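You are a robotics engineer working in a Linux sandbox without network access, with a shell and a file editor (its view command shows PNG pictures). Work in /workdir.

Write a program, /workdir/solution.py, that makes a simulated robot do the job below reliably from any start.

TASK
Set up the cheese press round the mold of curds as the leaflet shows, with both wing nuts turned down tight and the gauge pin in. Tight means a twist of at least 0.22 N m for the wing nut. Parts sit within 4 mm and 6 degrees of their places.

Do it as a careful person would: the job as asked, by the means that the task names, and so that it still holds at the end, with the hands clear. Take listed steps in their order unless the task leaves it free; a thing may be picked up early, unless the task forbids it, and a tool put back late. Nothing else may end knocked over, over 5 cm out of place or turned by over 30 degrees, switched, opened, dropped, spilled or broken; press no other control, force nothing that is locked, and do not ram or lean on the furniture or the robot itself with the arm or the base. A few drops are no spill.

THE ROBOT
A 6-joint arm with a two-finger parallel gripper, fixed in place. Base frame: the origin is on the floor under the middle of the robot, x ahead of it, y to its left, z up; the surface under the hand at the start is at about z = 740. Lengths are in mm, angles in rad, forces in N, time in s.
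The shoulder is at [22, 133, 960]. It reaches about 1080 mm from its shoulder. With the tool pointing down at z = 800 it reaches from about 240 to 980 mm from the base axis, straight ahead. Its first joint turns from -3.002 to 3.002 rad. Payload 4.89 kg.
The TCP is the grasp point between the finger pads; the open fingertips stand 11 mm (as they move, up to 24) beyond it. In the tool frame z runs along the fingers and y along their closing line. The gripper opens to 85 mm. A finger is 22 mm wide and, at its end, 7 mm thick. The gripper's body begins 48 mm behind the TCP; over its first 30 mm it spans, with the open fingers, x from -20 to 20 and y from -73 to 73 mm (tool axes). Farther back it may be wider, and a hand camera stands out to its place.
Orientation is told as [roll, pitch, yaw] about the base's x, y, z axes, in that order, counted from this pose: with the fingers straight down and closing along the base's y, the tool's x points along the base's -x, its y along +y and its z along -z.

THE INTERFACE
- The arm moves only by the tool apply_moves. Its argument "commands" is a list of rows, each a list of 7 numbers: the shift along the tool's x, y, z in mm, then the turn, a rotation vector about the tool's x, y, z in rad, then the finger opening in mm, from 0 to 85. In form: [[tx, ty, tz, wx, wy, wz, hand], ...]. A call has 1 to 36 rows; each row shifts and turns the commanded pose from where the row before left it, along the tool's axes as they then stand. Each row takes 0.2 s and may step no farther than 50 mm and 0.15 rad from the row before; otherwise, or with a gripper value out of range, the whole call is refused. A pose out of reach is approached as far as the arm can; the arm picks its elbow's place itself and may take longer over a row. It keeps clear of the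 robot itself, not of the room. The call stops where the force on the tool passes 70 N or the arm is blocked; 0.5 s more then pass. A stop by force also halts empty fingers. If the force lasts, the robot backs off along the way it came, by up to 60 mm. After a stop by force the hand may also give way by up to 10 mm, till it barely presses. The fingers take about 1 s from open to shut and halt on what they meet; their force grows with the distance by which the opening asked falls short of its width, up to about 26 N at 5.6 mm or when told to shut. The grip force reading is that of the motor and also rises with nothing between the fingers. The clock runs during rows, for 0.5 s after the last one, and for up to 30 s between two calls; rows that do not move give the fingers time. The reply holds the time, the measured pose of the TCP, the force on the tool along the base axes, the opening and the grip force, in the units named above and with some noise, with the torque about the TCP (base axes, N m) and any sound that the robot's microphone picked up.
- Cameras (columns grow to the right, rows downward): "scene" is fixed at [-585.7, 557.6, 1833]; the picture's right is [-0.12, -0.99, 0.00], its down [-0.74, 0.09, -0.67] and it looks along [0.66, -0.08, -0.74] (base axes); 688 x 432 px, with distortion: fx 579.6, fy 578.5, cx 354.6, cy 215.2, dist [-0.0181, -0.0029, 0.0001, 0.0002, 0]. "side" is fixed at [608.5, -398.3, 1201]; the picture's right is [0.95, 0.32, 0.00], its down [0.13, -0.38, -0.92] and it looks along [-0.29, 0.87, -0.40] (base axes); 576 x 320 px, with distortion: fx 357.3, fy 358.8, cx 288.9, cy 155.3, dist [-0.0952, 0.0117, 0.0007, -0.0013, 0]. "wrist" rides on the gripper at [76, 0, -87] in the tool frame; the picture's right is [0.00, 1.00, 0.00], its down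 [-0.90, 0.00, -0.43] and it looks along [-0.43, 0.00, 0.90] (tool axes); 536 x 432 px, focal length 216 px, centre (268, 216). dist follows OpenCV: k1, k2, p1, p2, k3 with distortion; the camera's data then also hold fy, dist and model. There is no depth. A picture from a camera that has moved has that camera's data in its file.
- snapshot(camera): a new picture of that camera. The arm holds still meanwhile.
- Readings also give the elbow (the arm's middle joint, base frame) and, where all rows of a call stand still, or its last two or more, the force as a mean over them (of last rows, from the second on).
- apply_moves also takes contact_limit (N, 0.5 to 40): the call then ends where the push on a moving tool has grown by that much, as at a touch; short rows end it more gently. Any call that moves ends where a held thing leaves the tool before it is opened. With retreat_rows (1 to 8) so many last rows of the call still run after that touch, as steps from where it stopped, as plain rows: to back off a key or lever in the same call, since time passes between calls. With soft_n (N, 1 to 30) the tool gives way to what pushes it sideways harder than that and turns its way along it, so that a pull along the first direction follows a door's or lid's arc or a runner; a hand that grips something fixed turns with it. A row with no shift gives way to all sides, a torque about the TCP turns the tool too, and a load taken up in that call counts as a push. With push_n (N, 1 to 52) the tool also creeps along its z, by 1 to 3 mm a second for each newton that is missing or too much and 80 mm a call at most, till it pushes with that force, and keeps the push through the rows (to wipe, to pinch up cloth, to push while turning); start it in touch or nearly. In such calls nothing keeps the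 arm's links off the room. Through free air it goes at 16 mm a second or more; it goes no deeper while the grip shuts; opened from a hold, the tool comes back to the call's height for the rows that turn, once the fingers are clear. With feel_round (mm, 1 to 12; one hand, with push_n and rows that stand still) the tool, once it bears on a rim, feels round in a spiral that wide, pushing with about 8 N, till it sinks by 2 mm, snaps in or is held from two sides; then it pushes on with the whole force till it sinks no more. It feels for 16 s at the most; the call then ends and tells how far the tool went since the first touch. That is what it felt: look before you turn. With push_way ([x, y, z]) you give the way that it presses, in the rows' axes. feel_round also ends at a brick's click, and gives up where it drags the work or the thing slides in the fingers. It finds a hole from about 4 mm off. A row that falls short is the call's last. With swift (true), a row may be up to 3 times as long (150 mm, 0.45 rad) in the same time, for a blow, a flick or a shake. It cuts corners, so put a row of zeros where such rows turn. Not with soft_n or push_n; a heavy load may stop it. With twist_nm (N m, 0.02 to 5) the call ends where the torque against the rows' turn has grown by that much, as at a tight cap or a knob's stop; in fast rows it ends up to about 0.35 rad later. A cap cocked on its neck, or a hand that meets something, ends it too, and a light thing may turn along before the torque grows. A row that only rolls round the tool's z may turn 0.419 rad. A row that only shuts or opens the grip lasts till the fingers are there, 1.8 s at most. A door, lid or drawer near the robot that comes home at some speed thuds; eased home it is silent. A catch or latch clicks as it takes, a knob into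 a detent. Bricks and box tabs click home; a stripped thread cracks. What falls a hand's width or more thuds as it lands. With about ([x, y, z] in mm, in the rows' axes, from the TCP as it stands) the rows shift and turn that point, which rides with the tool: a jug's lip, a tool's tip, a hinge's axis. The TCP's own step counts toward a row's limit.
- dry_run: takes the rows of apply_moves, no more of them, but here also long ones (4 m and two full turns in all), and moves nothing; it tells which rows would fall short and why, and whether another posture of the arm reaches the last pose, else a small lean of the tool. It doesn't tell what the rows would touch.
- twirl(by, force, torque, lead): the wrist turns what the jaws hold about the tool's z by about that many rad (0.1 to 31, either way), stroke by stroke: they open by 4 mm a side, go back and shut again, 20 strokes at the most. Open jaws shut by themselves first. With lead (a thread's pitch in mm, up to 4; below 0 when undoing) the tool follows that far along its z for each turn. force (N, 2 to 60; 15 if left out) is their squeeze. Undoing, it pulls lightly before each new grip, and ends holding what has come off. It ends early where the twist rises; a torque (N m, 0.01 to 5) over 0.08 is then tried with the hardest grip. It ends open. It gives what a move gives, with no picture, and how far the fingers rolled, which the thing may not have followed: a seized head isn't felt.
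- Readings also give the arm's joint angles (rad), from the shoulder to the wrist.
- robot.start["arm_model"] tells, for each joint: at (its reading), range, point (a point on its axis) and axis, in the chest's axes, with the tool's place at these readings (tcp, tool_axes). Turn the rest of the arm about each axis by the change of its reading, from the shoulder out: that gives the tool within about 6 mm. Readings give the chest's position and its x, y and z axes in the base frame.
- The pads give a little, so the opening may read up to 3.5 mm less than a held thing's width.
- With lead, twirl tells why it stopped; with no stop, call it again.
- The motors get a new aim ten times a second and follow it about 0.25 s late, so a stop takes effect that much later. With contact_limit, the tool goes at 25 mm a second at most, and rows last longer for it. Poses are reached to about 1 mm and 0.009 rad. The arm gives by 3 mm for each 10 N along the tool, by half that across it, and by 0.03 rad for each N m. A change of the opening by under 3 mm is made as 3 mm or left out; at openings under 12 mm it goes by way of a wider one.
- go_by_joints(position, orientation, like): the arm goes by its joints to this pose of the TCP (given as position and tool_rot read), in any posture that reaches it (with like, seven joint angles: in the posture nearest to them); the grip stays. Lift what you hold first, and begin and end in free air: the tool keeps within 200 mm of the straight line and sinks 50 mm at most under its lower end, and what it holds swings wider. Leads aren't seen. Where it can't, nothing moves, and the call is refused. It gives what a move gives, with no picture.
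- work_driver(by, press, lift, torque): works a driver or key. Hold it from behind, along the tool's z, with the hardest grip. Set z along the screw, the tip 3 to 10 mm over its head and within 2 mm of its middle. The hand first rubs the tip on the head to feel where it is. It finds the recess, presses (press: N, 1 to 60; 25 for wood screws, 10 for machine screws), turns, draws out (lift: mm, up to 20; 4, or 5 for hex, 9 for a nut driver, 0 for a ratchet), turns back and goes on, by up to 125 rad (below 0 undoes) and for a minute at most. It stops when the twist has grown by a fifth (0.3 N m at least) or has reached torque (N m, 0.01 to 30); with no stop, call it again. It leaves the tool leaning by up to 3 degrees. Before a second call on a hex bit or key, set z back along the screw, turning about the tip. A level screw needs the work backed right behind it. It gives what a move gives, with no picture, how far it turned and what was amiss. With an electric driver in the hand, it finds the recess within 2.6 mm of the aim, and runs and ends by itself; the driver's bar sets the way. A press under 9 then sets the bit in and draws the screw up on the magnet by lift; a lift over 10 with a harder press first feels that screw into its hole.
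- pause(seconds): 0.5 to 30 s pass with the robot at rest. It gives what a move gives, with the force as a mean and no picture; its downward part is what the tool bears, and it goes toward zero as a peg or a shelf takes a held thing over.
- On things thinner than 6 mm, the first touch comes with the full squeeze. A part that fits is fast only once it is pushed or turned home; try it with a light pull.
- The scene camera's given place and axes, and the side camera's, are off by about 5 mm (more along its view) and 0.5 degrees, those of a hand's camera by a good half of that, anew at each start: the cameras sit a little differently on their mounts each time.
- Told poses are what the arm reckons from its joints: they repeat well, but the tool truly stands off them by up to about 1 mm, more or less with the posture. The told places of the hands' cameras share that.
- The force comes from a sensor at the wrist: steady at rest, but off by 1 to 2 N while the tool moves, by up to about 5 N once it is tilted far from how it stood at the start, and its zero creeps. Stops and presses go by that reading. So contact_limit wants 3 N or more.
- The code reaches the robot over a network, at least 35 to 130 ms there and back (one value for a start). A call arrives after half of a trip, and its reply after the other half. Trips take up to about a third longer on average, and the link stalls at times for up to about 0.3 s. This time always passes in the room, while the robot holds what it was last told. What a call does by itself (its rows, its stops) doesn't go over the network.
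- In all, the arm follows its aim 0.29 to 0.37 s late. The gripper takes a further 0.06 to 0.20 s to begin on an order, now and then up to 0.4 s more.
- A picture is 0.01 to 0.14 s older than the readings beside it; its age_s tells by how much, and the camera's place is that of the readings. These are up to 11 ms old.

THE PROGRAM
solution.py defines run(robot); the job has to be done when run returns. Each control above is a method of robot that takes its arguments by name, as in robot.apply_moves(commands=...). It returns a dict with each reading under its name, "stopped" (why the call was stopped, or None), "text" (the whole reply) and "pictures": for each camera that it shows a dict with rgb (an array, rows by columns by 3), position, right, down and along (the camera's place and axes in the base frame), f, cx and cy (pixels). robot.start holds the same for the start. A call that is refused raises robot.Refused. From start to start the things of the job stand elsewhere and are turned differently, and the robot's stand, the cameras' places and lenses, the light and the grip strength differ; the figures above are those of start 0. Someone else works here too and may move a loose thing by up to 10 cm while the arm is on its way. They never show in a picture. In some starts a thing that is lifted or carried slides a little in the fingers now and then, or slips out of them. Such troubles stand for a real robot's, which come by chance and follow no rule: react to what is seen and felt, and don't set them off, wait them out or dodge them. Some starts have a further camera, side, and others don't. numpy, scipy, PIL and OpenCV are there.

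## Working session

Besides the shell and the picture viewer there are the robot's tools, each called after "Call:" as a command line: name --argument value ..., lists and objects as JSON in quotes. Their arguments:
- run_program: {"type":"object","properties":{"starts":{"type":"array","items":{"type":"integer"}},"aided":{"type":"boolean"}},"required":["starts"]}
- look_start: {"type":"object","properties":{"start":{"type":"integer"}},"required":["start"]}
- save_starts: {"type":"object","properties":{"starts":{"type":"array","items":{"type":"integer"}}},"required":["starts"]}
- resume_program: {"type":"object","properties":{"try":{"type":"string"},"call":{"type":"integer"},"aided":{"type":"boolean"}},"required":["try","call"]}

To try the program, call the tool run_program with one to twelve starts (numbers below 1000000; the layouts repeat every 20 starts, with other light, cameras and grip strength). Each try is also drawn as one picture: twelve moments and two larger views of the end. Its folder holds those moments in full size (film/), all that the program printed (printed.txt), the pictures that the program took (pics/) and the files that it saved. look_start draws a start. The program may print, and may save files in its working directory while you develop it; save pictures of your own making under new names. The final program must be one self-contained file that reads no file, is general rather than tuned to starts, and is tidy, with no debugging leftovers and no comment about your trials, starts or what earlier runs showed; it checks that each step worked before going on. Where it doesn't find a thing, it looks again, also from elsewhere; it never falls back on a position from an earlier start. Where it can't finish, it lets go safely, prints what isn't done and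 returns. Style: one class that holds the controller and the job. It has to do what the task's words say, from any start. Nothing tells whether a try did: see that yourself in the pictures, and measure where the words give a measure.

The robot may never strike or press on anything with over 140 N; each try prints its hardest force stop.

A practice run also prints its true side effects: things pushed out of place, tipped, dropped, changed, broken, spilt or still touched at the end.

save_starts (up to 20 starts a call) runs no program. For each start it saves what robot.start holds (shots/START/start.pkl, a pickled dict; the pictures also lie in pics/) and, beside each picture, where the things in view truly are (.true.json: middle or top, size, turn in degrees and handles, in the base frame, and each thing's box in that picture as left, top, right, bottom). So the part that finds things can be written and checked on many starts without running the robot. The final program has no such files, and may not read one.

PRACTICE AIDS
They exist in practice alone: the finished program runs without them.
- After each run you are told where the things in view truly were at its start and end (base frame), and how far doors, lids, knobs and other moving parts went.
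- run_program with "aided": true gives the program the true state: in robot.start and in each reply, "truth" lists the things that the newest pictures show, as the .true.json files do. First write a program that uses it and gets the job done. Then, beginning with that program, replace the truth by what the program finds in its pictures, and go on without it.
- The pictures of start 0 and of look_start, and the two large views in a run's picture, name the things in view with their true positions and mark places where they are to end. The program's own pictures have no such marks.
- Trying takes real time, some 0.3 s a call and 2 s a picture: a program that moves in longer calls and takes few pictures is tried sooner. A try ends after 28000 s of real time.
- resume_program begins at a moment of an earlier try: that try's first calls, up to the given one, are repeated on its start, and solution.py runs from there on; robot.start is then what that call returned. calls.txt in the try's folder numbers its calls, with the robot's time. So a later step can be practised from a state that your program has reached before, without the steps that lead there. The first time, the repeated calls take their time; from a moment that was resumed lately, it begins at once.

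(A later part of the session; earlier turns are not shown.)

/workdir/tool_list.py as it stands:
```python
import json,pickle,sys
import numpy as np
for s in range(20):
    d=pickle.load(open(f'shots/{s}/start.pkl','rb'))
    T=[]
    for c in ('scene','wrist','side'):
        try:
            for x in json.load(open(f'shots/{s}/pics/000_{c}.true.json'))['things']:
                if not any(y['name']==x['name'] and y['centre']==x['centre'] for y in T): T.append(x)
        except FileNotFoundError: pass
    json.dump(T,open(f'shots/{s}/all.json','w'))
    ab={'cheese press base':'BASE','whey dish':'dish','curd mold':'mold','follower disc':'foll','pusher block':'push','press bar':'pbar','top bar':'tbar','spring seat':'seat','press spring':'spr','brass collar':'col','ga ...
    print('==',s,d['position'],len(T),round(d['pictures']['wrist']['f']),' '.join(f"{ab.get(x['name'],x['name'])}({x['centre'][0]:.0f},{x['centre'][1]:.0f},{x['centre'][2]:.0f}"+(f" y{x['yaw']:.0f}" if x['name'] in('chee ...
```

```bash
cd /workdir; cat src/7_*.py
```

```text
    # ------------------------------------------------------------------------ taking things

    def grasps(self, thing):
        """The free ways to take a thing, best first."""
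        everything, found = self.obstacles(thing), []
        points = everything[np.linalg.norm(everything - thing.pose[:3, 3], axis=1) < 260]
        small = thing.kind in SMALL
        for way, twist in product(PINCHES[thing.kind], np.radians(np.arange(-180, 180, 15)) if small else [0]):
            frame = thing.pose @ way.frame @ pose(axes=turn(twist * Y))
            slope = np.arcsin(np.clip(frame[2, 1], -1, 1))
            skew = np.clip(slope, -0.33, 0.33) if thing.kind == "nut" and way.direct else 0.0
            axes = turn(skew * unit(np.cross(Z, frame[:3, 1]))) @ frame[:3, :3]
            lean = angle_between(axes[:, 2], -Z)
            lying_nut = thing.kind == "nut" and way.direct and thing.pose[2, 2] < 0.5
            if lean > (0.14 if lying_nut else 0.85) or small and abs(slope - skew) > 0.45:
                continue
            if lying_nut:
                axes = swing(axes[:, 2], -Z) @ axes
            for aside, play in product((0, 4, -4) if small else [0], (12, 7)):
                beyond = way.depth + way.width / 2 * abs(np.sin(skew))
                tool = pose(frame[:3, 3] - axes @ (aside, 0, fingertip(way.width) - beyond), axes)
                openings = (way.width, way.width + play)
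                short = max(0, 0.6 - min(self.headroom(tool, w) for w in openings)) / np.cos(lean)
                if short > way.depth - 0.3:
                    continue
                tool = tool @ pose(-short * Z)
                gap = min(self.clearance(tool @ pose(-back * Z), openings[1], points) for back in (0, 20))
                if gap > 1.0:
                    cost = (lean + 0.7 * abs(twist) * way.direct + 0.25 * max(0, 3 - way.depth + short)
                            + 0.2 * max(0, 6 - gap) + 0.03 * max(0, 18 - gap) + 0.03 * abs(aside) + 0.15 * (play < 12)
                            + 0.02 * abs(way.frame[0, 3]) * thing.kind.endswith("bar")
                            + 0.05 * angle_between(-axes[:, 0], tool[:3, 3] * (1, 1, 0)))
                    found.append(SimpleNamespace(tool=tool, width=way.width, opening=openings[1],
                                                 direct=way.direct, cost=cost))
        for grasp in sorted(found, key=lambda grasp: grasp.cost):
            before = grasp.tool @ pose(-STANDOFF * Z)
            if (self.clearance(before, grasp.opening, points) > 1.0
                    and all(self.arm_is_free(self.posture(tool), everything) for tool in (grasp.tool, before))):
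                yield grasp

    def pick(self, thing, grasp):
        """Takes a thing and lifts it a little."""
        self.opening = grasp.opening
        self.travel(grasp.tool @ pose(-STANDOFF * Z))
        before = thing.pose
        seen = self.refit(thing, [self.view()], (2, 2, 0.1, 0.01, 0.01, 0.03))
        moved = thing.pose[:3, 3] - before[:3, 3]
        log('pre', thing.kind, seen, moved)
        if seen < 0.25 or np.linalg.norm(moved) > 3:
            raise Setback(f"the {thing.kind} is no longer where it was")
        goal = shifted(grasp.tool, moved)
        if self.feel(goal[:3, 3] - 9 * goal[:3, 2] - self.tool()[:3, 3], 3.0, 5.0):
            raise Setback(f"something is in the way of the {thing.kind}")
        self.align(goal @ pose(-7 * Z))
        if self.feel(goal[:3, 3] - self.tool()[:3, 3]):
            if np.linalg.norm(goal[:3, 3] - self.tool()[:3, 3]) > 2.5:
                raise Setback(f"something is in the way of the {thing.kind}")
            self.shift(Z)
        self.set_fingers(grasp.width - 9)
        self.held, self.grip = thing, inverse(self.tool()) @ thing.pose
        self.grip[1, 3] = (inverse(goal) @ thing.pose)[1, 3]
        self.width = self.reading["grip_width"]
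        if not -3.6 < self.width - grasp.width < 2.5:
            raise Setback(f"the {thing.kind} is not properly between the fingers")
        if self.shift(30 * Z, 10.0):
            raise Setback(self.reading["stopped"])

    def let_go(self, play=12.0, back=35.0):
        """Opens the fingers and draws them back."""
        thing, tool = self.held, self.tool()
        thing.pose = tool @ self.grip
        self.held = self.grip = None
        self.set_fingers(self.width + play)
        self.shift(-back * tool[:3, 2], 12.0)

    def lay_aside(self):
        """Lays the held thing on a free spot of the mat, where it is easy to take again."""
        thing, points = self.held, self.obstacles()
        now = self.tool() @ self.grip
        axis = now[:3, 2]
        upright = axis[2] > 0.8 or axis[2] < -0.8 and thing.kind in REVERSIBLE or thing.kind not in SMALL
        axes = swing(axis, Z * np.sign(axis[2]) if upright else axis * (1, 1, 0)) @ now[:3, :3]
        margin = min(thing.part.radius + 25, 140)
        spots = chart(self.mat.pose, (420 - margin, 160 - margin), 20.0).cells.reshape(-1, 3)
        room = cKDTree(points[:, :2]).query(spots[:, :2])[0] - thing.part.radius
        merit = np.minimum(room, 70) - 0.03 * np.linalg.norm(spots - now[:3, 3], axis=1)
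        for spot, swerve in product(spots[np.argsort(-merit)[:30]], (0, 0.8, -0.8, 1.6, -1.6, 2.4, -2.4, 3.1)):
            front = (axes @ inverse(self.grip)[:3, :3])[:, 0] if upright else axes[:, 2]
            laid = pose(spot, turn((heading(-spot) - heading(front) + swerve) * Z) @ axes)
            tool = shifted(laid, (spot[2] - carry(laid, thing.part.skin)[:, 2].min()) * Z) @ inverse(self.grip)
            over = shifted(tool, (10 + max(0, -self.headroom(tool, self.width))) * Z)
            if (self.clearance(tool, self.width + 12, points, self.grip) > 8
                    and self.arm_is_free(self.posture(tool), points) and self.way_to(over)):
                self.travel(over)
                self.feel(-16 * Z)
                self.shift(Z)
                return self.let_go()
        raise Setback(f"no free spot for the {thing.kind}")

    # ------------------------------------------------------------------------ putting things in place

    def placings(self, thing, grip, width, slot):
        """Tool poses that bring a thing in this grip down to a slot, best first.

        Each comes with how far above its seat the thing has to be let go.
        """
        points, found = self.obstacles(thing), []
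        spins = (0, np.pi) if thing.kind.endswith("bar") else np.radians(np.arange(0, 360, 15))
        flips = (0, np.pi) if thing.kind in REVERSIBLE else (0,)
        for spin, flip in product(spins, flips):
            tool = slot.pose @ pose(axes=turn(spin * Z) @ turn(flip * X)) @ inverse(grip)
            joints = self.posture(tool) if tool[2, 2] < 0.25 else None
            if joints is None or self.posture(shifted(tool, (slot.drop + HOVER) * Z)) is None:
                continue
            for short in np.arange(0, max(1, slot.drop - 22), 3.0):
                raised = shifted(tool, short * Z)
                gap = min(self.clearance(raised, w, points) for w in (width, width + 12))
                if gap > 0.8 and self.arm_is_free(arm_joints(self.arm, raised, joints), points):
                    cost = (0.03 * short + 0.05 * max(0, 10 - gap) + angle_between(tool[:3, 2], -Z)
                            + 0.1 * np.abs(joints - self.joints()).max() + np.cos(joints[4]) ** 2)
                    found.append(SimpleNamespace(tool=tool, short=short, cost=cost))
                    break
        return sorted(found, key=lambda placing: placing.cost)

    def study_grip(self, view):
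        """Finds how the held thing sits in the fingers now."""
        thing, tool = self.held, view.tool
        slack = (1.5, 0.3, 0.7, 0.01, 0.05, 0.01)
        frame = fit(thing.part, tool @ self.grip, [view], slack, tool[:3, :3])
        seen = agreement(thing.part, frame, [view])
        grip = inverse(tool) @ frame
        log('grip', thing.kind, seen, grip[:3, 3] - self.grip[:3, 3], np.degrees(rotvec(grip @ inverse(self.grip))))
        self.grip = grip

    def study_slot(self, slot, view):
        """Corrects a slot by the edges that are to guide the held thing."""
        view = behind(view, [(self.held.part.solids, view.tool @ self.grip)])
        was, now = [], []
        for guide in slot.guides:
            was.append(guide.pose[:3, 3])
            views = self.among([view], was[-1], self.held, self.base, guide)
            views[0].blockers.append(view.blockers[1])
            frame = fit(guide.part, guide.pose, views, (1, 1, 0.05, 1e-3, 1e-3, 0.003))
            log('guide', guide.kind, agreement(guide.part, frame, views), frame[:3, 3] - was[-1])
            now.append(frame[:3, 3])
        spin = heading(now[-1] - now[0]) - heading(was[-1] - was[0]) if len(now) > 1 else 0.0
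        slot.pose = nudged(slot.pose, np.r_[np.mean(now, 0) - np.mean(was, 0), 0, 0, spin])

    def install(self, slot):
        """Carries the held thing to its slot, lowers it in and lets go."""
        thing = self.held
        placings = self.placings(thing, self.grip, self.width, slot)
        if not placings:
            raise Setback(f"no way to bring the {thing.kind} to its place")
        placing = placings[0]
        own = inverse(slot.pose) @ placing.tool @ self.grip
        aside = 32 * placing.tool[:3, 1] * thing.kind.endswith("bar")
        self.travel(shifted(placing.tool, (slot.drop + HOVER) * Z + aside))
        view = self.view()
        self.study_grip(view)
        self.study_slot(slot, view)
        seated = slot.pose @ own @ inverse(self.grip)
        self.align(shifted(seated, (slot.drop + 8) * Z))
        enter = min(slot.drop + 3, 8)
        for offset in NEARBY:
            self.align(shifted(seated, (slot.drop + 3) * Z + offset))
            free = self.force()
            touched = self.feel(-(3 + enter) * Z)
            sunk = seated[2, 3] + slot.drop - self.tool()[2, 3]
            log('tap', thing.kind, offset, touched, sunk)
            if not touched or sunk > min(slot.drop / 2, 4):
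                break
            self.shift(4 * Z, rest=0)
        else:
            raise Setback(f"the {thing.kind} doesn't go in")
        left = self.tool()[2, 3] - seated[2, 3] - placing.short
        if not touched:
            self.send([], rest=3)
            log('side', self.force() - free)
            if left > 8:
                touched = self.feel(-(left - 6) * Z, 2.0, 5.0)
            if not touched:
                touched = self.feel(-(self.tool()[2, 3] - seated[2, 3] - (placing.short or -8)) * Z)
        self.send([], rest=3)
        log('down', thing.kind, touched, placing.short, self.tool()[2, 3] - seated[2, 3], self.force() - free)
        self.let_go()
```

```bash
cd /workdir; cat devlib.py; cat t6.py; cat t5.py | head -90; cat show.sh; cat viz.py; cat rv.py
```

```text
import pickle,time,os,numpy as np,cv2
NAMES={'cheese press base':'base','whey dish':'dish','curd mold':'mold','follower disc':'follower','pusher block':'pusher','press bar':'press bar','top bar':'top bar','spring seat':'seat','press spring':'spring','brass collar':'collar','gauge pin':'pin','wing nut':'nut'}
np.set_printoptions(precision=2,suppress=True,linewidth=200)
def log(*a):
    with open('log.txt','a') as f: print(*a,file=f)
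class Spy:
    def __init__(s,robot,n=0): s.r=robot; s.n=n; s.start=robot.start; s.Refused=robot.Refused; s.truth=robot.start.get('truth'); s.shots=[]; s.quiet=False
    def __getattr__(s,name):
        f=getattr(s.r,name)
        def call(**k):
            r=f(**k); s.n+=1
            if r.get('truth'): s.truth=r['truth']
            if name!='snapshot' and 'position' in r:
                o={a:b for a,b in k.items() if a!='commands'}
                s.last=r
                log('  #%d %s n=%d %s t=%.0f p=%s r=%s F=%s M=%s w=%.1f g=%.0f j6=%.2f %s %s'%(s.n,name[:5],len(k.get('commands',[])),o or '',r['clock'],np.array(r['position']),np.degrees(r['tool_rot']).round(1),np.array(r['ft_force']),np.array(r['torque']),r['grip_width'],r['grip_force'],r['joint angles'][-1],r['stopped'] or '',{a:b for a,b in r.items() if a not in('clock','position','tool_rot','ft_force','torque','grip_width','grip_force','joint angles','elbow','chest position','chest axes','stopped','text','pictures','truth')} or ''))
            elif name=='snapshot': log('  #%d snap %s'%(s.n,k['camera']))
            return r
        return call
def save(c,name,**extra):
    d={k:v for k,v in vars(c).items() if k!='robot'}
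    pickle.dump((d,c.robot.n,extra,os.getcwd()),open('/workdir/ck/%s.pkl'%name,'wb')); print('ck',name,c.robot.n)
def load(cls,robot,name):
    d,n,extra,cwd=pickle.load(open('/workdir/ck/%s.pkl'%name,'rb'))
    c=cls.__new__(cls); vars(c).update(d); c.robot=Spy(robot,n); return c,extra
def tru(c,kind):
    return [(x['centre'],x['yaw'],x['tilt']) for x in c.robot.truth if NAMES.get(x['name'])==kind]
import sys; sys.path.insert(0,"/workdir")
from devlib import *
def roll(c,angle,lead=0.0,**o):
    n=int(np.ceil(abs(angle)/o.pop('step',0.4)))
    c.reading=c.robot.apply_moves(commands=[[0,0,lead/n,0,0,angle/n,c.opening]]*n+[[0,0,0,0,0,0,c.opening]]*o.pop('rest',0),**o)
    return c.reading['stopped']
def visit(c,t,n):
    best=None
    for s in (1,-1):
        T=pose(t.pose[:3,3]+(3.5-6+fingertip(42))*Z,tool_axes(heading(s*t.pose[:3,0])-np.pi/2))
        j=c.posture(T)
        if j is not None and (best is None or j[5]<best[0]): best=(j[5],T)
    T=best[1]; c.opening=54.
    c.travel(shifted(T,30*Z)); c.align(shifted(T,8*Z)); c.feel(-8*Z); c.align(T)
    z0=T[2,3]; total=0; out=[]
    for k in range(n):
        c.set_fingers(33); w=c.reading['grip_width']; j0=c.joints()[5]
        for h in range(2):
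            st=roll(c,np.pi/2,0.31,twist_nm=0.4,rest=2,step=0.2); out.append(c.reading['torque'][2])
            if st: break
        d=c.joints()[5]-j0; total+=d
        if st: print(c.reading['text'][:400])
        c.set_fingers(54)
        if st: break
        if k<n-1: roll(c,-np.pi)
    c.shift(30*Z)
    t.pose=nudged(t.pose,np.r_[0,0,-total*1.25/2/np.pi,0,0,-total])
    print(w,out,'z %.1f'%t.pose[2,3],[x[0][2] for x in tru(c,'nut')],[x[0][2] for x in tru(c,'collar')],[x[0][2] for x in tru(c,'seat')])
    return st
def run(robot):
    c,_=load(CheesePress,robot,'nut2_2')
    try:
        N=[t for t in c.things if t.kind=='nut']
        for t in N: visit(c,t,6)
        done=0
        for k in range(24):
            if visit(c,N[k%2],2): done+=1
            if done>=3: break
            c.snap()
        c.refit(t,c.look_at(t.pose[:3,3],((0,55),(0,-55))))
        save(c,'tight_2')
    except Setback as e: print('SETBACK',e)
import sys; sys.path.insert(0,"/workdir")
from devlib import *
def slot(c,kind,guides,at,z,drop):
    p=np.array(at,float); p[2]=c.base.pose[2,3]+z
    return SimpleNamespace(pose=pose(p,turn(Z*heading(c.base.pose[:3,0]))),drop=drop,guides=guides)
def rod(c,side): return make_thing('rod',c.base.pose@pose([side*ROD_X,0,ROD_TOP]))
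def run(robot):
    c,_=load(CheesePress,robot,'nut1_2')
    try:
        t=[t for t in c.things if t.kind=='nut'][1]; side=-1
        for k in range(3):
            views=c.look_at(t.pose[:3,3])
            n=c.identify('nut',c.among(views,t.pose[:3,3],t),pose(t.pose[:3,3]),6); t.pose=n.pose
            print('nut',n.seen,n.evidence,t.pose[:3,3],'axis z',t.pose[2,2],'roll',np.degrees(np.arcsin(t.pose[2,0])))
            r=rod(c,side); s=slot(c,'nut',[r],r.pose[:3,3],ROD_TOP+10.5-4,4)
            G=list(c.grasps(t))
            D=[g for g in G if g.direct and c.placings(t,inverse(g.tool)@t.pose,g.width,s)]
            g=(D or G)[0]
            print('grasp',bool(D),g.tool[:3,3],g.tool[:3,2],g.width,g.opening,round(g.cost,2))
            c.pick(t,g); print('width',c.width)
            if D: break
            c.lay_aside()
        save(c,'nut2held_2')
        c.install(s); t.placed=True
        a=c.refit(t,c.look_at(t.pose[:3,3],((0,55),(0,-55))))
        print(t.kind,round(a,2),'rel',carry(inverse(c.base.pose),t.pose[:3,3]),'tilt',np.degrees(angle_between(t.pose[:3,2],Z)).round(1),tru(c,t.kind))
        save(c,'nut2_2')
    except Setback as e: print('SETBACK',e)
#!/bin/bash
# show.sh run [pattern]: the log without plain moves
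grep -v '^  #' runs/$1*/log.txt | cut -c1-200
from core import *
import core,pickle,json,glob
from mont import mont
a_=0.4307;b_=np.sqrt(1-a_*a_)
NOMINAL=pose([76.3,.4,-85.5],np.array([[0,-b_,-a_],[1,0,0],[0,-a_,b_]]))
def view_of(p,err,opening=85):
    cam=told_camera(p); tool=cam@inverse(NOMINAL)
    v=make_view(p,cam@err,[([s for i,s in enumerate(hand(opening+0)) if i not in(1,2)],tool)]); v.tool=tool; return v
def draw(v,items,centre=None,half=40,s=5,edges=False,gamma=0.7,text=None):
    if centre is None: centre=items[0][1][:3,3]
    c=project(v,np.array(centre,float)); x0,y0=(c-half).round().astype(int)
    im=np.asarray(v.picture['rgb'])[:,:,::-1]
    im=cv2.warpAffine(np.ascontiguousarray(im),np.array([[s,0,-x0*s],[0,s,-y0*s]],float),(int(2*half*s),int(2*half*s)),flags=cv2.INTER_CUBIC)
    im=(255*(im/255.)**gamma).astype(np.uint8)
    if edges:
        for p,w in zip(v.places,v.weights):
            q=((p-(x0,y0))*s).round().astype(int)
            if (q>=0).all() and (q<len(im)).all(): cv2.circle(im,tuple(map(int,q)),1,(0,int(255*w),255),-1)
    for part,f in items:
        _,px,n=outline(part,f,v)
        if len(px)==0: continue
        w=match(v,px,n,.8)[1]
        for p,ww in zip(px,w): cv2.circle(im,tuple(map(int,((p-(x0,y0))*s).round())),1,(0,255,0) if ww>.4 else (255,0,255),-1)
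    if text: cv2.putText(im,text,(3,14),0,0.45,(0,255,255),1)
    return im
NAMES={'cheese press base':'base','whey dish':'dish','curd mold':'mold','follower disc':'follower','pusher block':'pusher','press bar':'press bar','top bar':'top bar','spring seat':'seat','press spring':'spring','brass collar':'collar','gauge pin':'pin','wing nut':'nut'}
def dataset(path,n=8,fw=4):
    d=pickle.load(open(path+'/shots.pkl','rb'))
    d['truth']=[dict(x,kind=NAMES[x['name']]) for x in d['truth'] if x['name'] in NAMES]
    m=np.array([inverse(pose(p['reading']['position'],tool_axes(*p['reading']['tool_rot'][::-1])))@told_camera(p) for p in d['shots']]).mean(0)
    NOMINAL[:]=pose(m[:3,3],Rotation.from_matrix(m[:3,:3]).as_matrix())
    d['views']=[view_of(p,np.eye(4)) for p in d['shots']]
    for v in d['views']: v.tag=v.picture['tag']
    d['things']=[SimpleNamespace(kind=x['kind'],part=PARTS[x['kind']],pose=pose(np.array(x['centre'])-(75*Z if x['kind']=='base' else 0),turn(Z*np.radians(x['yaw'])))) for x in d['truth']]
    d['err']=calibrate(d['views'][:n],[t for t in d['things'] if t.kind in('base','press bar','top bar')],fw)
    for v in d['views'][n:]: v.camera=v.camera@d['err']
    return d
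def hough(frame,views,rs,zs):
    H=np.zeros((len(zs),len(rs)))
    for i,z in enumerate(zs):
        for j,r in enumerate(rs):
            part=SimpleNamespace(solids=[],edges=circle(r,z,max(r/7,1)),step=2)
            H[i,j]=agreement(part,frame,views,0.5)
    return H
def top(v,frame,xr,yr,res=1.0):
    Xg,Yg=np.meshgrid(np.arange(*xr,res),np.arange(yr[1],yr[0],-res))
    P=carry(frame,np.stack([Xg,Yg,0*Xg],-1)); uv=project(v,P).astype(np.float32)
    im=cv2.remap(np.asarray(v.picture['rgb'])[:,:,::-1].copy(),uv[...,0],uv[...,1],cv2.INTER_CUBIC)
    m=visible(v,P.reshape(-1,3)).reshape(Xg.shape)
    return im,m,np.linalg.norm(P-v.camera[:3,3],axis=-1)
"""reload pictures of a run with the calibration of a checkpoint"""
from viz import *
import viz
np.set_printoptions(precision=2,suppress=True,linewidth=200)
def pic(path):
    j=json.load(open(path+'.json')); j['rgb']=cv2.imread(path+'.png')[:,:,::-1].copy(); return j
def state(name):
    d,n,extra,cwd=pickle.load(open('/workdir/ck/%s.pkl'%name,'rb'))
    c=CheesePress.__new__(CheesePress); vars(c).update(d); return c
def vw(c,path,w=85):
    c.reading=dict(c.reading,grip_width=w); return c.view(pic(path))
```

```bash
cd /workdir; python3 tool_list.py | head -80; cat runs/020_start2/log.txt | grep -v apply_moves | tail -40; ls runs
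```

```text
== 0 [519.7, 272.4, 1102.9] 16 216 col(477,257,756) col(617,275,756) BASE(361,530,853 y-45) mold(88,767,784) foll(103,568,766) pin(530,170,792) pbar(254,463,760 y130) spr(615,130,756) spr(392,183,749 T90) push(-17,686,771) seat(402,254,756) seat(496,325,756) tbar(626,385,758 y-45) dish(230,725,763) nut(504,99,750 T82) nut(519,371,760 T90)
== 1 [405.0, 208.3, 1046.7] 16 216 col(637,282,756) col(706,304,756) BASE(396,566,853 y-45) mold(124,803,784) foll(87,580,764 T14) pin(566,205,792) pbar(337,422,760 y-34) spr(454,301,768) spr(554,158,768) push(6,785,768 T24) seat(675,244,753 T52) seat(598,416,756) tbar(661,421,758 y-45) dish(265,760,763) nut(445,197,749 T90) nut(648,198,749 T89)
== 2 [448.3, 341.7, 1018.5] 16 216 col(780,274,756) col(621,233,756) BASE(573,582,853 y133) mold(265,803,784) foll(293,654,766) pin(707,205,792) pbar(374,492,760 y-18) spr(781,365,768) spr(542,292,768) push(179,679,771) seat(626,173,744) seat(589,308,756) tbar(802,421,758 y-45) dish(406,760,763) nut(663,304,760 T90) nut(694,447,760 T90)
== 3 [565.6, 312.9, 1012.6] 16 216 col(643,165,744) col(679,209,744) BASE(431,601,853 y-45) mold(159,838,784) foll(123,615,764 T14) pin(601,240,792) pbar(325,495,760 y-45) spr(641,451,768) spr(576,486,768) push(215,684,771) seat(675,273,756) seat(422,264,744) tbar(697,456,758 y-45) dish(301,795,763) nut(438,324,760 T90) nut(516,332,760 T90)
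== 4 [207.5, 423.8, 1020.9] 16 216 col(618,204,756) col(545,264,756) BASE(396,566,853 y-45) mold(124,803,784) foll(147,612,766) pin(566,205,792) pbar(290,460,760 y-45) spr(491,155,756) spr(633,257,768) push(-32,744,769 T26) seat(571,320,756) seat(428,230,744) tbar(661,421,758 y-45) dish(265,760,763) nut(619,348,760 T90) nut(580,161,760 T90)
== 5 [153.0, 433.7, 1092.1] 16 216 col(506,337,756) col(674,359,756) BASE(431,672,853 y-45) mold(159,909,784) foll(127,668,762 T12) pin(601,311,792) pbar(325,566,760 y-45) spr(648,572,768) spr(462,306,756) push(58,850,771) seat(509,260,744) seat(509,448,756) tbar(762,481,758 y-129) dish(301,866,763) nut(477,399,760 T90) nut(629,387,760 T90)
== 6 [560.5, -2.8, 1100.0] 16 216 col(476,165,744) col(423,255,751 T52) BASE(431,530,853 y-45) mold(159,767,784) foll(155,562,766) pin(601,170,792) pbar(308,442,760 y-49) spr(673,141,749 T90) spr(649,297,768) push(66,637,771) seat(580,272,756) seat(749,234,744) tbar(697,385,758 y-45) dish(301,725,763) nut(640,221,760 T90) nut(601,113,760 T90)
== 7 [425.4, 309.7, 1030.1] 16 216 col(833,241,744) col(694,294,756) BASE(467,495,853 y-45) mold(194,732,784) foll(198,571,766) pin(636,134,792) pbar(361,389,760 y-45) spr(678,122,768) spr(735,214,768) push(88,656,771) seat(653,360,756) seat(659,36,744) tbar(732,350,758 y-45) dish(336,689,763) nut(516,158,750 T89) nut(730,147,749 T139)
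== 8 [185.1, 490.4, 1104.5] 16 216 col(734,423,756) col(764,479,756) BASE(467,707,853 y-45) mold(194,944,784) foll(223,795,766) pin(636,346,792) pbar(328,636,760 y-61) spr(530,431,768) spr(559,304,749 T90) push(78,805,768 T23) seat(709,520,756) seat(627,271,752 T50) tbar(728,593,758 y142) dish(336,902,763) nut(496,488,760 T90) nut(711,362,760 T90)
== 9 [403.2, 488.1, 1053.6] 16 216 col(605,259,756) col(665,272,756) BASE(537,495,853 y-45) mold(265,732,784) foll(285,459,765 T16) pin(707,134,792) pbar(484,366,760 y136) spr(594,130,756) spr(614,198,768) push(163,603,771) seat(694,395,756) seat(751,308,756) tbar(802,350,758 y-45) dish(406,690,763) nut(678,172,760 T90) nut(682,82,760 T90)
== 10 [380.6, 381.0, 1083.8] 16 216 col(687,179,756) col(762,145,744) BASE(431,460,853 y-45) mold(159,697,784) foll(164,518,766) pin(601,99,792) pbar(350,305,760 y130) spr(498,48,756) spr(687,125,768) push(19,566,766 T16) seat(508,175,756) seat(555,258,756) tbar(724,314,758 y-148) dish(301,654,763) nut(480,226,760 T90) nut(615,11,748 T90)
== 11 [261.9, 515.8, 1036.8] 16 216 col(697,274,756) col(573,326,756) BASE(502,672,853 y-45) mold(230,909,784) foll(258,760,766) pin(672,311,792) pbar(365,587,760 y-69) spr(768,460,768) spr(460,363,756) push(154,720,766 T18) seat(640,360,756) seat(732,411,756) tbar(767,527,758 y-45) dish(371,866,763) nut(660,514,760 T90) nut(549,460,760 T90)
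== 12 [575.1, 203.8, 1012.2] 16 216 col(619,343,756) col(515,385,756) BASE(502,672,853 y-45) mold(230,909,784) foll(143,727,762 T12) pin(672,311,792) pbar(363,588,760 y-51) spr(677,422,768) spr(569,362,768) push(109,894,767 T20) seat(698,381,756) seat(771,322,744) tbar(721,559,758 y3) dish(371,866,763) nut(582,406,760 T90) nut(537,288,749 T90)
== 13 [387.5, 331.3, 1101.3] 16 216 col(698,418,756) col(551,200,744) BASE(490,619,853 y-47) mold(194,873,784) foll(176,671,766) pin(636,276,792) pbar(377,524,760 y-46) spr(602,360,768) spr(489,307,756) push(53,835,767 T21) seat(479,358,756) seat(540,392,756) tbar(684,528,758 y-153) dish(336,831,763) nut(592,315,760 T90) nut(622,183,749 T90)
== 14 [405.6, 437.0, 1053.1] 16 216 col(806,213,744) col(544,287,756) BASE(502,530,853 y-45) mold(230,767,784) foll(207,527,763 T13) pin(672,170,792) pbar(395,388,760 y163) spr(674,309,768) spr(661,128,768) push(145,633,771) seat(659,378,756) seat(553,132,744) tbar(749,381,758 y-48) dish(371,725,763) nut(597,204,760 T90) nut(849,261,749 T90)
== 15 [-8.2, 436.2, 1103.2] 16 216 col(467,176,744) col(576,200,744) BASE(361,601,853 y-45) mold(88,838,784) foll(54,614,764 T14) pin(530,241,792) pbar(238,510,760 y-63) spr(639,297,768) spr(447,215,756) push(13,722,771) seat(590,331,756) seat(544,391,756) tbar(626,456,758 y-45) dish(230,796,763) nut(505,279,760 T90) nut(422,279,760 T90)
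== 16 [549.5, -110.6, 1105.8] 16 216 col(624,251,756) col(612,101,744) BASE(537,495,853 y-45) mold(265,732,784) foll(223,552,766) pin(707,134,792) pbar(444,348,760 y103) spr(687,365,768) spr(664,333,768) push(128,696,768 T22) seat(776,221,756) seat(820,242,756) tbar(802,350,758 y-45) dish(406,690,763) nut(832,159,749 T90) nut(567,142,749 T90)
== 17 [317.1, 374.4, 1075.3] 16 216 col(638,262,756) col(438,332,756) BASE(414,583,853 y-46) mold(154,871,784) foll(160,624,766) pin(566,205,792) pbar(327,425,760 y134) spr(409,241,749 T90) spr(559,416,768) push(-28,690,766 T19) seat(525,235,756) seat(396,277,753 T90) tbar(661,421,758 y-45) dish(265,760,763) nut(714,273,750 T143) nut(456,216,750)
== 18 [488.9, 336.1, 1002.6] 16 216 col(519,158,751 T90) col(511,268,756) BASE(361,601,853 y-45) mold(88,838,784) foll(117,689,766) pin(530,241,792) pbar(254,495,760 y-45) spr(566,410,768) spr(638,287,768) push(-32,783,771) seat(474,337,756) seat(381,297,752 T44) tbar(626,456,758 y-45) dish(230,796,763) nut(439,255,760 T90) nut(557,190,750 T83)
== 19 [314.8, 468.9, 1094.9] 16 216 col(471,117,744) col(544,10,744) BASE(467,424,853 y-45) mold(194,661,784) foll(200,398,764 T14) pin(636,64,792) pbar(407,265,760 y-24) spr(602,146,768) spr(787,158,768) push(60,534,767 T20) seat(496,51,744) seat(616,224,756) tbar(718,311,758 y145) dish(336,619,763) nut(602,-14,748 T90) nut(694,209,760 T90)
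  #582 apply n=8  t=1037 p=[508.  652.9 976.3] r=[ 0.1 -0.2 55. ] F=[0.6 1.3 0.9] M=[-0.2   0.1   0.01] w=54.4 g=0 j6=-0.16  {"joints allow a turn about the tool's z of": [3.142, -2.793]}
  #583 apply n=3  t=1039 p=[508.  652.9 976.5] r=[ 0.1 -0.1 55. ] F=[0.8 1.3 1. ] M=[-0.22  0.13  0.02] w=42.0 g=40 j6=-0.16  {'mean force': [0.7, 1.29, 1.19], "joints allow a turn about the tool's z of": [3.142, -2.793]}
  #584 apply n=10 {'twist_nm': 0.4} t=1042 p=[508.1 652.5 976.2] r=[  0.1  -0.1 -34.8] F=[0.3 0.8 1.1] M=[-0.17  0.09  0.13] w=42.0 g=40 j6=1.41  {'mean force': [0.22, 0.45, 1.18], "joints allow a turn about the tool's z of": [1.571, -4.363]}
  #585 apply n=10 {'twist_nm': 0.4} t=1045 p=[507.8 652.6 975.9] r=[   0.    -0.4 -124.7] F=[-0.3 -2.3  0.7] M=[-0.35 -0.12  0.3 ] w=42.0 g=40 j6=2.98  {'mean force': [-1.03, -1.8, 0.74], "joints allow a turn about the tool's z of": [0.0, -5.934]}
  #586 apply n=3  t=1046 p=[507.9 652.6 976.4] r=[  -0.1   -0.1 -124.9] F=[0.8 0.8 0.3] M=[-0.12  0.13  0.  ] w=54.4 g=0 j6=2.98  {'mean force': [0.48, 0.46, 0.17], "joints allow a turn about the tool's z of": [0.0, -5.934]}
  #587 apply n=2  t=1048 p=[ 507.7  652.6 1006.9] r=[  -0.1   -0.1 -124.9] F=[0.2 0.6 0.5] M=[-0.1   0.05 -0.01] w=54.4 g=0 j6=2.98  {"joints allow a turn about the tool's z of": [0.0, -5.934]}
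  #588 snap wrist
  #589 apply n=29  t=1054 p=[ 637.1  513.4 1003.8] r=[-0.1 -0.2 95.7] F=[0.  1.4 1.1] M=[-0.22  0.02  0.01] w=54.4 g=0 j6=-1.12  {"joints allow a turn about the tool's z of": [4.189, -1.92]}
  #590 apply n=2  t=1056 p=[636.9 513.6 983.4] r=[ 0.1  0.2 95.7] F=[0.6 0.9 1.3] M=[-0.14  0.11  0.02] w=54.4 g=0 j6=-1.12  {"joints allow a turn about the tool's z of": [4.014, -1.92]}
  #591 apply n=2  t=1057 p=[637.1 513.7 982.5] r=[ 0.1  0.2 95.7] F=[0.7 0.5 1.4] M=[-0.08  0.12  0.  ] w=54.4 g=0 j6=-1.12  {"joints allow a turn about the tool's z of": [4.014, -1.92]}
  #592 apply n=8 {'contact_limit': 4.0} t=1059 p=[637.3 513.6 974. ] r=[ 0.1  0.2 95.7] F=[0.4 0.9 0.8] M=[-0.15  0.1   0.01] w=54.4 g=0 j6=-1.12  {"joints allow a turn about the tool's z of": [4.014, -1.92]}
  #593 apply n=2  t=1060 p=[637.2 513.3 975.2] r=[ 0.1  0.2 95.7] F=[0.4 1.1 0.2] M=[-0.17  0.09  0.  ] w=54.4 g=0 j6=-1.12  {"joints allow a turn about the tool's z of": [4.014, -1.92]}
  #594 apply n=3  t=1062 p=[637.1 513.1 975. ] r=[-0.5  0.1 95.7] F=[1.  1.7 0.7] M=[-0.23  0.15  0.01] w=42.0 g=40 j6=-1.11  {'mean force': [0.65, 1.55, 0.58], "joints allow a turn about the tool's z of": [4.014, -1.92]}
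  #595 apply n=10 {'twist_nm': 0.4} t=1064 p=[637.1 513.2 974.9] r=[-0.5  0.  71.1] F=[0.2 0.9 0.5] M=[-0.12  0.08 -0.2 ] w=42.0 g=38 j6=-0.69 stopped in row 3: the torque grew by the amount asked; the commanded pose is now the measured one {"joints allow a turn about the tool's z of": [3.665, -2.269], 'stopped in row 3': 'the torque grew by the amount asked; the commanded pose is now the measured one'}
  #596 apply n=3  t=1065 p=[637.1 513.2 974.9] r=[-0.5  0.  71.8] F=[0.1 0.7 0.3] M=[-0.12  0.03  0.01] w=53.6 g=0 j6=-0.70  {'mean force': [0.22, 0.63, 0.52], "joints allow a turn about the tool's z of": [3.665, -2.269]}
  #597 apply n=2  t=1066 p=[ 637.3  513.6 1004.7] r=[-0.5  0.  71.8] F=[0.6 1.2 0.5] M=[-0.19  0.1  -0.02] w=53.6 g=0 j6=-0.70  {"joints allow a turn about the tool's z of": [3.665, -2.269]}
  #598 snap wrist
  #599 apply n=6  t=1068 p=[ 507.4  652.4 1004.8] r=[ 0.2  0.2 55.1] F=[0.4 0.8 0.9] M=[-0.12  0.07  0.  ] w=53.6 g=0 j6=-0.16  {"joints allow a turn about the tool's z of": [3.142, -2.793]}
  #600 apply n=2  t=1070 p=[507.7 652.2 982.2] r=[-0.1 -0.2 55.6] F=[0.6 0.6 0.4] M=[-0.11  0.12  0.01] w=53.6 g=0 j6=-0.17  {"joints allow a turn about the tool's z of": [3.142, -2.793]}
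  #601 apply n=8 {'contact_limit': 4.0} t=1072 p=[507.8 653.  974.7] r=[-0.1 -0.2 55.6] F=[0.4 1.  1. ] M=[-0.18  0.09  0.01] w=53.6 g=0 j6=-0.17  {"joints allow a turn about the tool's z of": [3.142, -2.793]}
  #602 apply n=2  t=1073 p=[507.6 651.9 974.6] r=[-0.1 -0.2 55.6] F=[0.5 1.2 1.3] M=[-0.21  0.08  0.02] w=53.6 g=0 j6=-0.17  {"joints allow a turn about the tool's z of": [3.142, -2.793]}
  #603 apply n=2  t=1074 p=[507.2 653.3 974.5] r=[-0.1 -0.2 55.6] F=[0.4 1.  0.9] M=[-0.17  0.08  0.01] w=53.6 g=0 j6=-0.17  {"joints allow a turn about the tool's z of": [3.142, -2.793]}
  #604 apply n=3  t=1076 p=[507.8 652.8 974.8] r=[-0.3 -0.3 55.6] F=[0.1 1.6 3.4] M=[-0.08  0.15  0.03] w=42.0 g=40 j6=-0.17  {'mean force': [1.17, 0.55, 2.28], "joints allow a turn about the tool's z of": [3.142, -2.793]}
  #605 apply n=10 {'twist_nm': 0.4} t=1077 p=[507.8 652.8 974.5] r=[-0.1 -0.2 50.1] F=[0.3 1.5 1.3] M=[-0.05  0.35 -0.2 ] w=41.6 g=37 j6=-0.07 stopped in row 3: the torque grew by the amount asked; the commanded pose is now the measured one {"joints allow a turn about the tool's z of": [3.142, -2.967], 'stopped in row 3': 'the torque grew by the amount asked; the commanded pose is now the measured one'}
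  #606 apply n=3  t=1079 p=[507.9 652.7 974.5] r=[ 0.  -0.2 50.7] F=[0.6 1.3 0.4] M=[-0.2   0.11  0.02] w=54.4 g=0 j6=-0.09  {'mean force': [0.61, 1.15, 0.49], "joints allow a turn about the tool's z of": [3.142, -2.967]}
  #607 apply n=2  t=1080 p=[ 507.5  652.6 1004.8] r=[ 0.  -0.2 50.7] F=[0.7 0.8 0.5] M=[-0.13  0.13 -0.01] w=54.4 g=0 j6=-0.09  {"joints allow a turn about the tool's z of": [3.142, -2.967]}
  #608 snap wrist
  #609 apply n=6  t=1082 p=[ 636.9  512.9 1004.6] r=[ 0.1 -0.1 70.9] F=[0.1 1.6 0.6] M=[-0.25  0.06  0.01] w=54.4 g=0 j6=-0.69  {"joints allow a turn about the tool's z of": [3.665, -2.269]}
  #610 apply n=2  t=1083 p=[637.3 513.5 982.9] r=[ 0.1  0.  70.9] F=[0.6 0.7 1.1] M=[-0.11  0.09  0.02] w=54.4 g=0 j6=-0.69  {"joints allow a turn about the tool's z of": [3.665, -2.269]}
  #611 apply n=8 {'contact_limit': 4.0} t=1085 p=[637.8 513.6 975.3] r=[ 0.1 -0.1 70.9] F=[0.1 1.2 1.3] M=[-0.18  0.03  0.01] w=54.4 g=0 j6=-0.69  {"joints allow a turn about the tool's z of": [3.665, -2.269]}
  #612 apply n=2  t=1086 p=[636.6 514.1 974.2] r=[-0.4  0.  71.4] F=[0.2 1.  0.5] M=[-0.15  0.06  0.  ] w=54.4 g=0 j6=-0.69  {"joints allow a turn about the tool's z of": [3.665, -2.269]}
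  #613 apply n=2  t=1088 p=[636.3 513.  974.4] r=[ 0.1  0.4 70.9] F=[0.2 0.8 0.7] M=[-0.13  0.06  0.01] w=54.4 g=0 j6=-0.68  {"joints allow a turn about the tool's z of": [3.665, -2.269]}
  #614 apply n=3  t=1089 p=[637.  512.9 974.7] r=[ 0.   0.4 70.9] F=[0.2 1.  1.2] M=[-0.07  0.37 -0.04] w=42.0 g=39 j6=-0.68  {'mean force': [1.19, 0.83, 0.99], "joints allow a turn about the tool's z of": [3.665, -2.269]}
  #615 apply n=10 {'twist_nm': 0.4} t=1092 p=[637.2 512.7 974.1] r=[-0.2  0.1 15.9] F=[0.9 0.8 0.1] M=[-0.14  0.15  0.02] w=33.2 g=0 j6=0.28 stopped in row 5: the held thing left the tool; the commanded pose is now the measured one {"joints allow a turn about the tool's z of": [2.793, -3.316], 'stopped in row 5': 'the held thing left the tool; the commanded pose is now the measured one'}
  #616 apply n=3  t=1093 p=[637.1 513.  974.1] r=[-0.2  0.1 16. ] F=[0.8 0.8 0.3] M=[-0.14  0.15  0.  ] w=54.4 g=0 j6=0.28  {'mean force': [0.85, 0.83, 0.08], "joints allow a turn about the tool's z of": [2.793, -3.316]}
  #617 apply n=2  t=1094 p=[ 636.8  512.9 1004. ] r=[-0.2  0.1 15.9] F=[ 0.7  0.6 -0.2] M=[-0.11  0.12 -0.02] w=54.4 g=0 j6=0.28  {"joints allow a turn about the tool's z of": [2.793, -3.316]}
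  #618 apply n=5  t=1096 p=[ 544.3  612.2 1059.2] r=[ 0.   0.1 42.8] F=[0.2 0.5 0.4] M=[-0.11  0.05  0.01] w=85.2 g=0 j6=-0.02  {"joints allow a turn about the tool's z of": [2.967, -2.967]}
  #619 snap wrist
  #620 apply n=4  t=1098 p=[ 470.1  692.5 1060.1] r=[ 0.  -0.3 43.2] F=[0.9 0.9 0.3] M=[-0.13  0.15  0.01] w=85.2 g=0 j6=0.12  {"joints allow a turn about the tool's z of": [2.793, -3.142]}
  #621 snap wrist
002_start0
003_start0
004_start0
005_start0
006_start1
006_start17
007_start17
008_start17
009_start17
010_start17
011_start17
012_start17
013_start2
014_start2
015_start2
016_start2
017_start2
018_start2
019_start2
020_start2
```

```bash
cd /workdir; grep -h -B3 -A1 '^tap nut' runs/018_start2/log.txt | cut -c1-170 | head -70; grep -h '^pre\|^grip\|^guide\|^down\|^side' runs/014_start2/log.txt runs/015_start2/log.txt runs/016_start2/log.txt | cut -c1-150 | head -90
```

```text
  #434 apply n=2  t=727 p=[497.4 642.1 972.2] r=[-154.1  -87.7 -160.9] F=[2.6 0.2 2. ] M=[-0.24  0.17  0.34] w=41.6 g=39 j6=-0.02  {"joints allow a turn about the tool's 
  #435 apply n=2  t=728 p=[496.9 643.4 972.5] r=[-154.2  -87.7 -160.8] F=[ 3.1 -0.1  2.4] M=[-0.29  0.2   0.42] w=41.6 g=39 j6=-0.02  {"joints allow a turn about the tool
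  #436 apply n=10 {'contact_limit': 4.0} t=730 p=[497.1 642.6 967.9] r=[-153.7  -87.7 -161.3] F=[ 2.8 -0.5  2.5] M=[-0.25  0.18  0.39] w=41.6 g=39 j6=-0.02 stopped in row
tap nut [0. 0. 0.] True 0.9765718857400998
  #437 apply n=1  t=731 p=[497.1 643.  971.8] r=[-154.   -87.7 -161.1] F=[3.1 0.3 1.6] M=[-0.18  0.12  0.37] w=41.6 g=39 j6=-0.02  {"joints allow a turn about the tool's 
  #438 apply n=2  t=732 p=[497.1 643.1 971.9] r=[-154.2  -87.7 -160.8] F=[3.1 0.2 1.4] M=[-0.18  0.1   0.38] w=41.6 g=39 j6=-0.02  {"joints allow a turn about the tool's 
  #439 apply n=2  t=733 p=[496.4 643.6 972.1] r=[-154.2  -87.7 -160.8] F=[3.5 0.1 1.7] M=[-0.2   0.12  0.43] w=41.6 g=39 j6=-0.02  {"joints allow a turn about the tool's 
  #440 apply n=10 {'contact_limit': 4.0} t=735 p=[496.4 643.  968. ] r=[-154.4  -87.5 -160.7] F=[ 2.6 -0.4  2. ] M=[-0.23  0.14  0.31] w=41.6 g=38 j6=-0.02 stopped in row
tap nut [-1.  0.  0.] True 0.876571885740077
  #441 apply n=1  t=736 p=[496.3 642.9 972.1] r=[-154.7  -87.5 -160.4] F=[ 2.5 -0.1  1.6] M=[-0.21  0.13  0.35] w=41.6 g=39 j6=-0.02  {"joints allow a turn about the tool
  #442 apply n=2  t=737 p=[496.8 641.5 972. ] r=[-154.9  -87.5 -160.7] F=[3.  0.6 2.4] M=[-0.27  0.2   0.33] w=41.6 g=39 j6=-0.02  {"joints allow a turn about the tool's 
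  #443 apply n=2  t=738 p=[498.2 642.  972. ] r=[-154.8  -87.5 -160.3] F=[2.5 0.3 2.3] M=[-0.27  0.21  0.31] w=41.6 g=39 j6=-0.02  {"joints allow a turn about the tool's 
  #444 apply n=10 {'contact_limit': 4.0} t=741 p=[497.8 641.9 965.8] r=[-156.5  -87.5 -158.6] F=[2.  0.  2.6] M=[-0.24  0.23  0.38] w=41.6 g=39 j6=-0.02 stopped in row 8:
tap nut [ 0. -1.  0.] True 3.0765718857401225
  #445 apply n=3  t=742 p=[497.8 641.9 965.8] r=[-156.3  -87.5 -158.8] F=[1.4 0.2 2.3] M=[-0.25  0.25  0.32] w=41.6 g=39 j6=-0.02  {'mean force': [1.66, 0.05, 2.33], "joi
pre dish 0.6659345439701458 [-0.07  0.15  0.  ]
grip dish 0.6266338327056334 [ 0.17 -0.2   0.47] [0.87 0.13 0.  ]
guide base 0.6452191275294223 [ 0.63 -0.49  0.01]
down dish True 0.0 0.4757468729056882 [0.16 0.15 1.68]
pre mold 0.6645995844106072 [ 0.36  0.3  -0.01]
grip mold 0.6880865556552065 [ 0.06 -0.27  0.88] [ 0.06  0.15 -0.  ]
guide dish 0.5555460588164222 [-0.55  0.03 -0.  ]
down mold True 0.0 1.4619611424327559 [0.24 0.29 0.78]
pre follower 0.6702639367211078 [ 0.39  0.45 -0.07]
grip follower 0.6527197428098651 [-0.03 -0.01  1.57] [-0.21 -0.9  -0.  ]
guide mold 0.6855579003023388 [ 0.1  -0.13 -0.  ]
side [-0.23 -0.06  0.46]
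down follower True 0.0 0.9312712843372992 [ 0.25 -0.52  1.07]
pre pusher 0.721384022092711 [ 0.43  0.   -0.07]
grip pusher 0.7088026601407599 [-0.04 -0.16  0.68] [ 0.61 -0.18 -0.01]
guide follower 0.6350230146900673 [ 0.34  0.12 -0.  ]
side [-0.08 -0.06  0.21]
down pusher False 0.0 -7.511552237678416 [ 0.48 -0.39  0.3 ]
pre press bar 0.8378656450003591 [-0.25 -0.36  0.01]
grip press bar 0.6786427959777143 [-0.2  -0.07  0.58] [-0.04 -0.53 -0.27]
guide rod 0.5552350364977223 [ 0.15 -0.44 -0.  ]
guide rod 0.3277958226805651 [-0.18 -0.28  0.  ]
side [-0.19  0.55  0.55]
down press bar True 3.0 30.031193179587717 [ 0.79 -0.09  0.26]
pre seat 0.6248176226700025 [ 0.31 -0.13 -0.01]
grip seat 0.5329023929453053 [-0.55 -0.03  1.49] [-0.07  1.2   0.  ]
guide rod 0.5476263356502488 [ 0.24 -0.76 -0.  ]
side [0.18 0.42 0.34]
down seat False 36.0 36.72510114831789 [0.42 0.03 0.59]
pre seat 0.6341745597739171 [ 0.15 -0.24 -0.01]
grip seat 0.5427002662927753 [-0.84 -0.08  0.73] [-0.25  0.13  0.  ]
guide rod 0.5870230790928141 [ 0.7  -0.56 -0.  ]
side [0.71 0.03 0.52]
down seat False 36.0 36.36879156628447 [ 0.06 -0.11 -0.17]
pre spring 0.6308653810694549 [-0.13 -0.35  0.01]
grip spring 0.554718565375712 [-1.1   0.01  0.68] [ 0.03 -2.7   0.  ]
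guide rod 0.6425074313248164 [ 0.33 -0.89 -0.  ]
side [-0.14  0.58 -0.09]
down spring False 33.0 32.69823260764781 [-0.6   1.05 -0.39]
pre spring 0.6073364827858234 [-0.01  0.23  0.01]
grip spring 0.5696658535910856 [-0.48 -0.06  0.13] [-0.29 -1.98 -0.01]
guide rod 0.4106731184297632 [ 0.65 -0.76  0.  ]
side [-0.35 -0.48  0.  ]
down spring True 27.0 30.055767593115434 [-0.29 -0.74  0.08]
pre top bar 0.8263063269259958 [-0.92 -0.28 -0.04]
grip top bar 0.6976116168398776 [-0.81 -0.04  0.48] [ 0.01 -0.97 -0.13]
guide rod 0.3519454281079923 [ 0.32 -0.69 -0.  ]
guide rod 0.11085883603624344 [-0.13 -0.09 -0.  ]
side [-0.68 -1.26  3.28]
down top bar True 3.0 5.569726556951309 [0.87 2.86 1.78]
pre collar 0.5277969196989649 [-0.52 -0.31  0.01]
grip collar 0.5221590883801738 [-2.14 -0.04  0.86] [-0.04  2.03  0.  ]
guide rod 0.46596340236682837 [0.03 0.09 0.  ]
side [ 0.01 -0.43 -0.56]
down collar True 0.0 -3.868872344402803 [0.12 0.22 0.38]
pre collar 0.5965066949566116 [-0.76 -0.58  0.  ]
grip collar 0.5352192388481875 [-1.63  0.12  0.83] [ 0.07  1.64 -0.  ]
guide rod 0.4739540920145288 [-0.42  0.05 -0.  ]
down collar True 0.0 9.234485455477511 [0.18 1.81 0.16]
pre nut 0.5488622729487072 [ 0.05  0.32 -0.  ]
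grip nut 0.5477247325189497 [-0.81  0.04  0.78] [-0.32  3.45 -0.04]
guide rod 0.41951046249426854 [ 0.12 -1.91 -0.  ]
down nut True 0.0 1.3679594269016206 [0.74 2.55 0.32]
pre nut 0.5183064148831709 [-0.4   0.02 -0.01]
```

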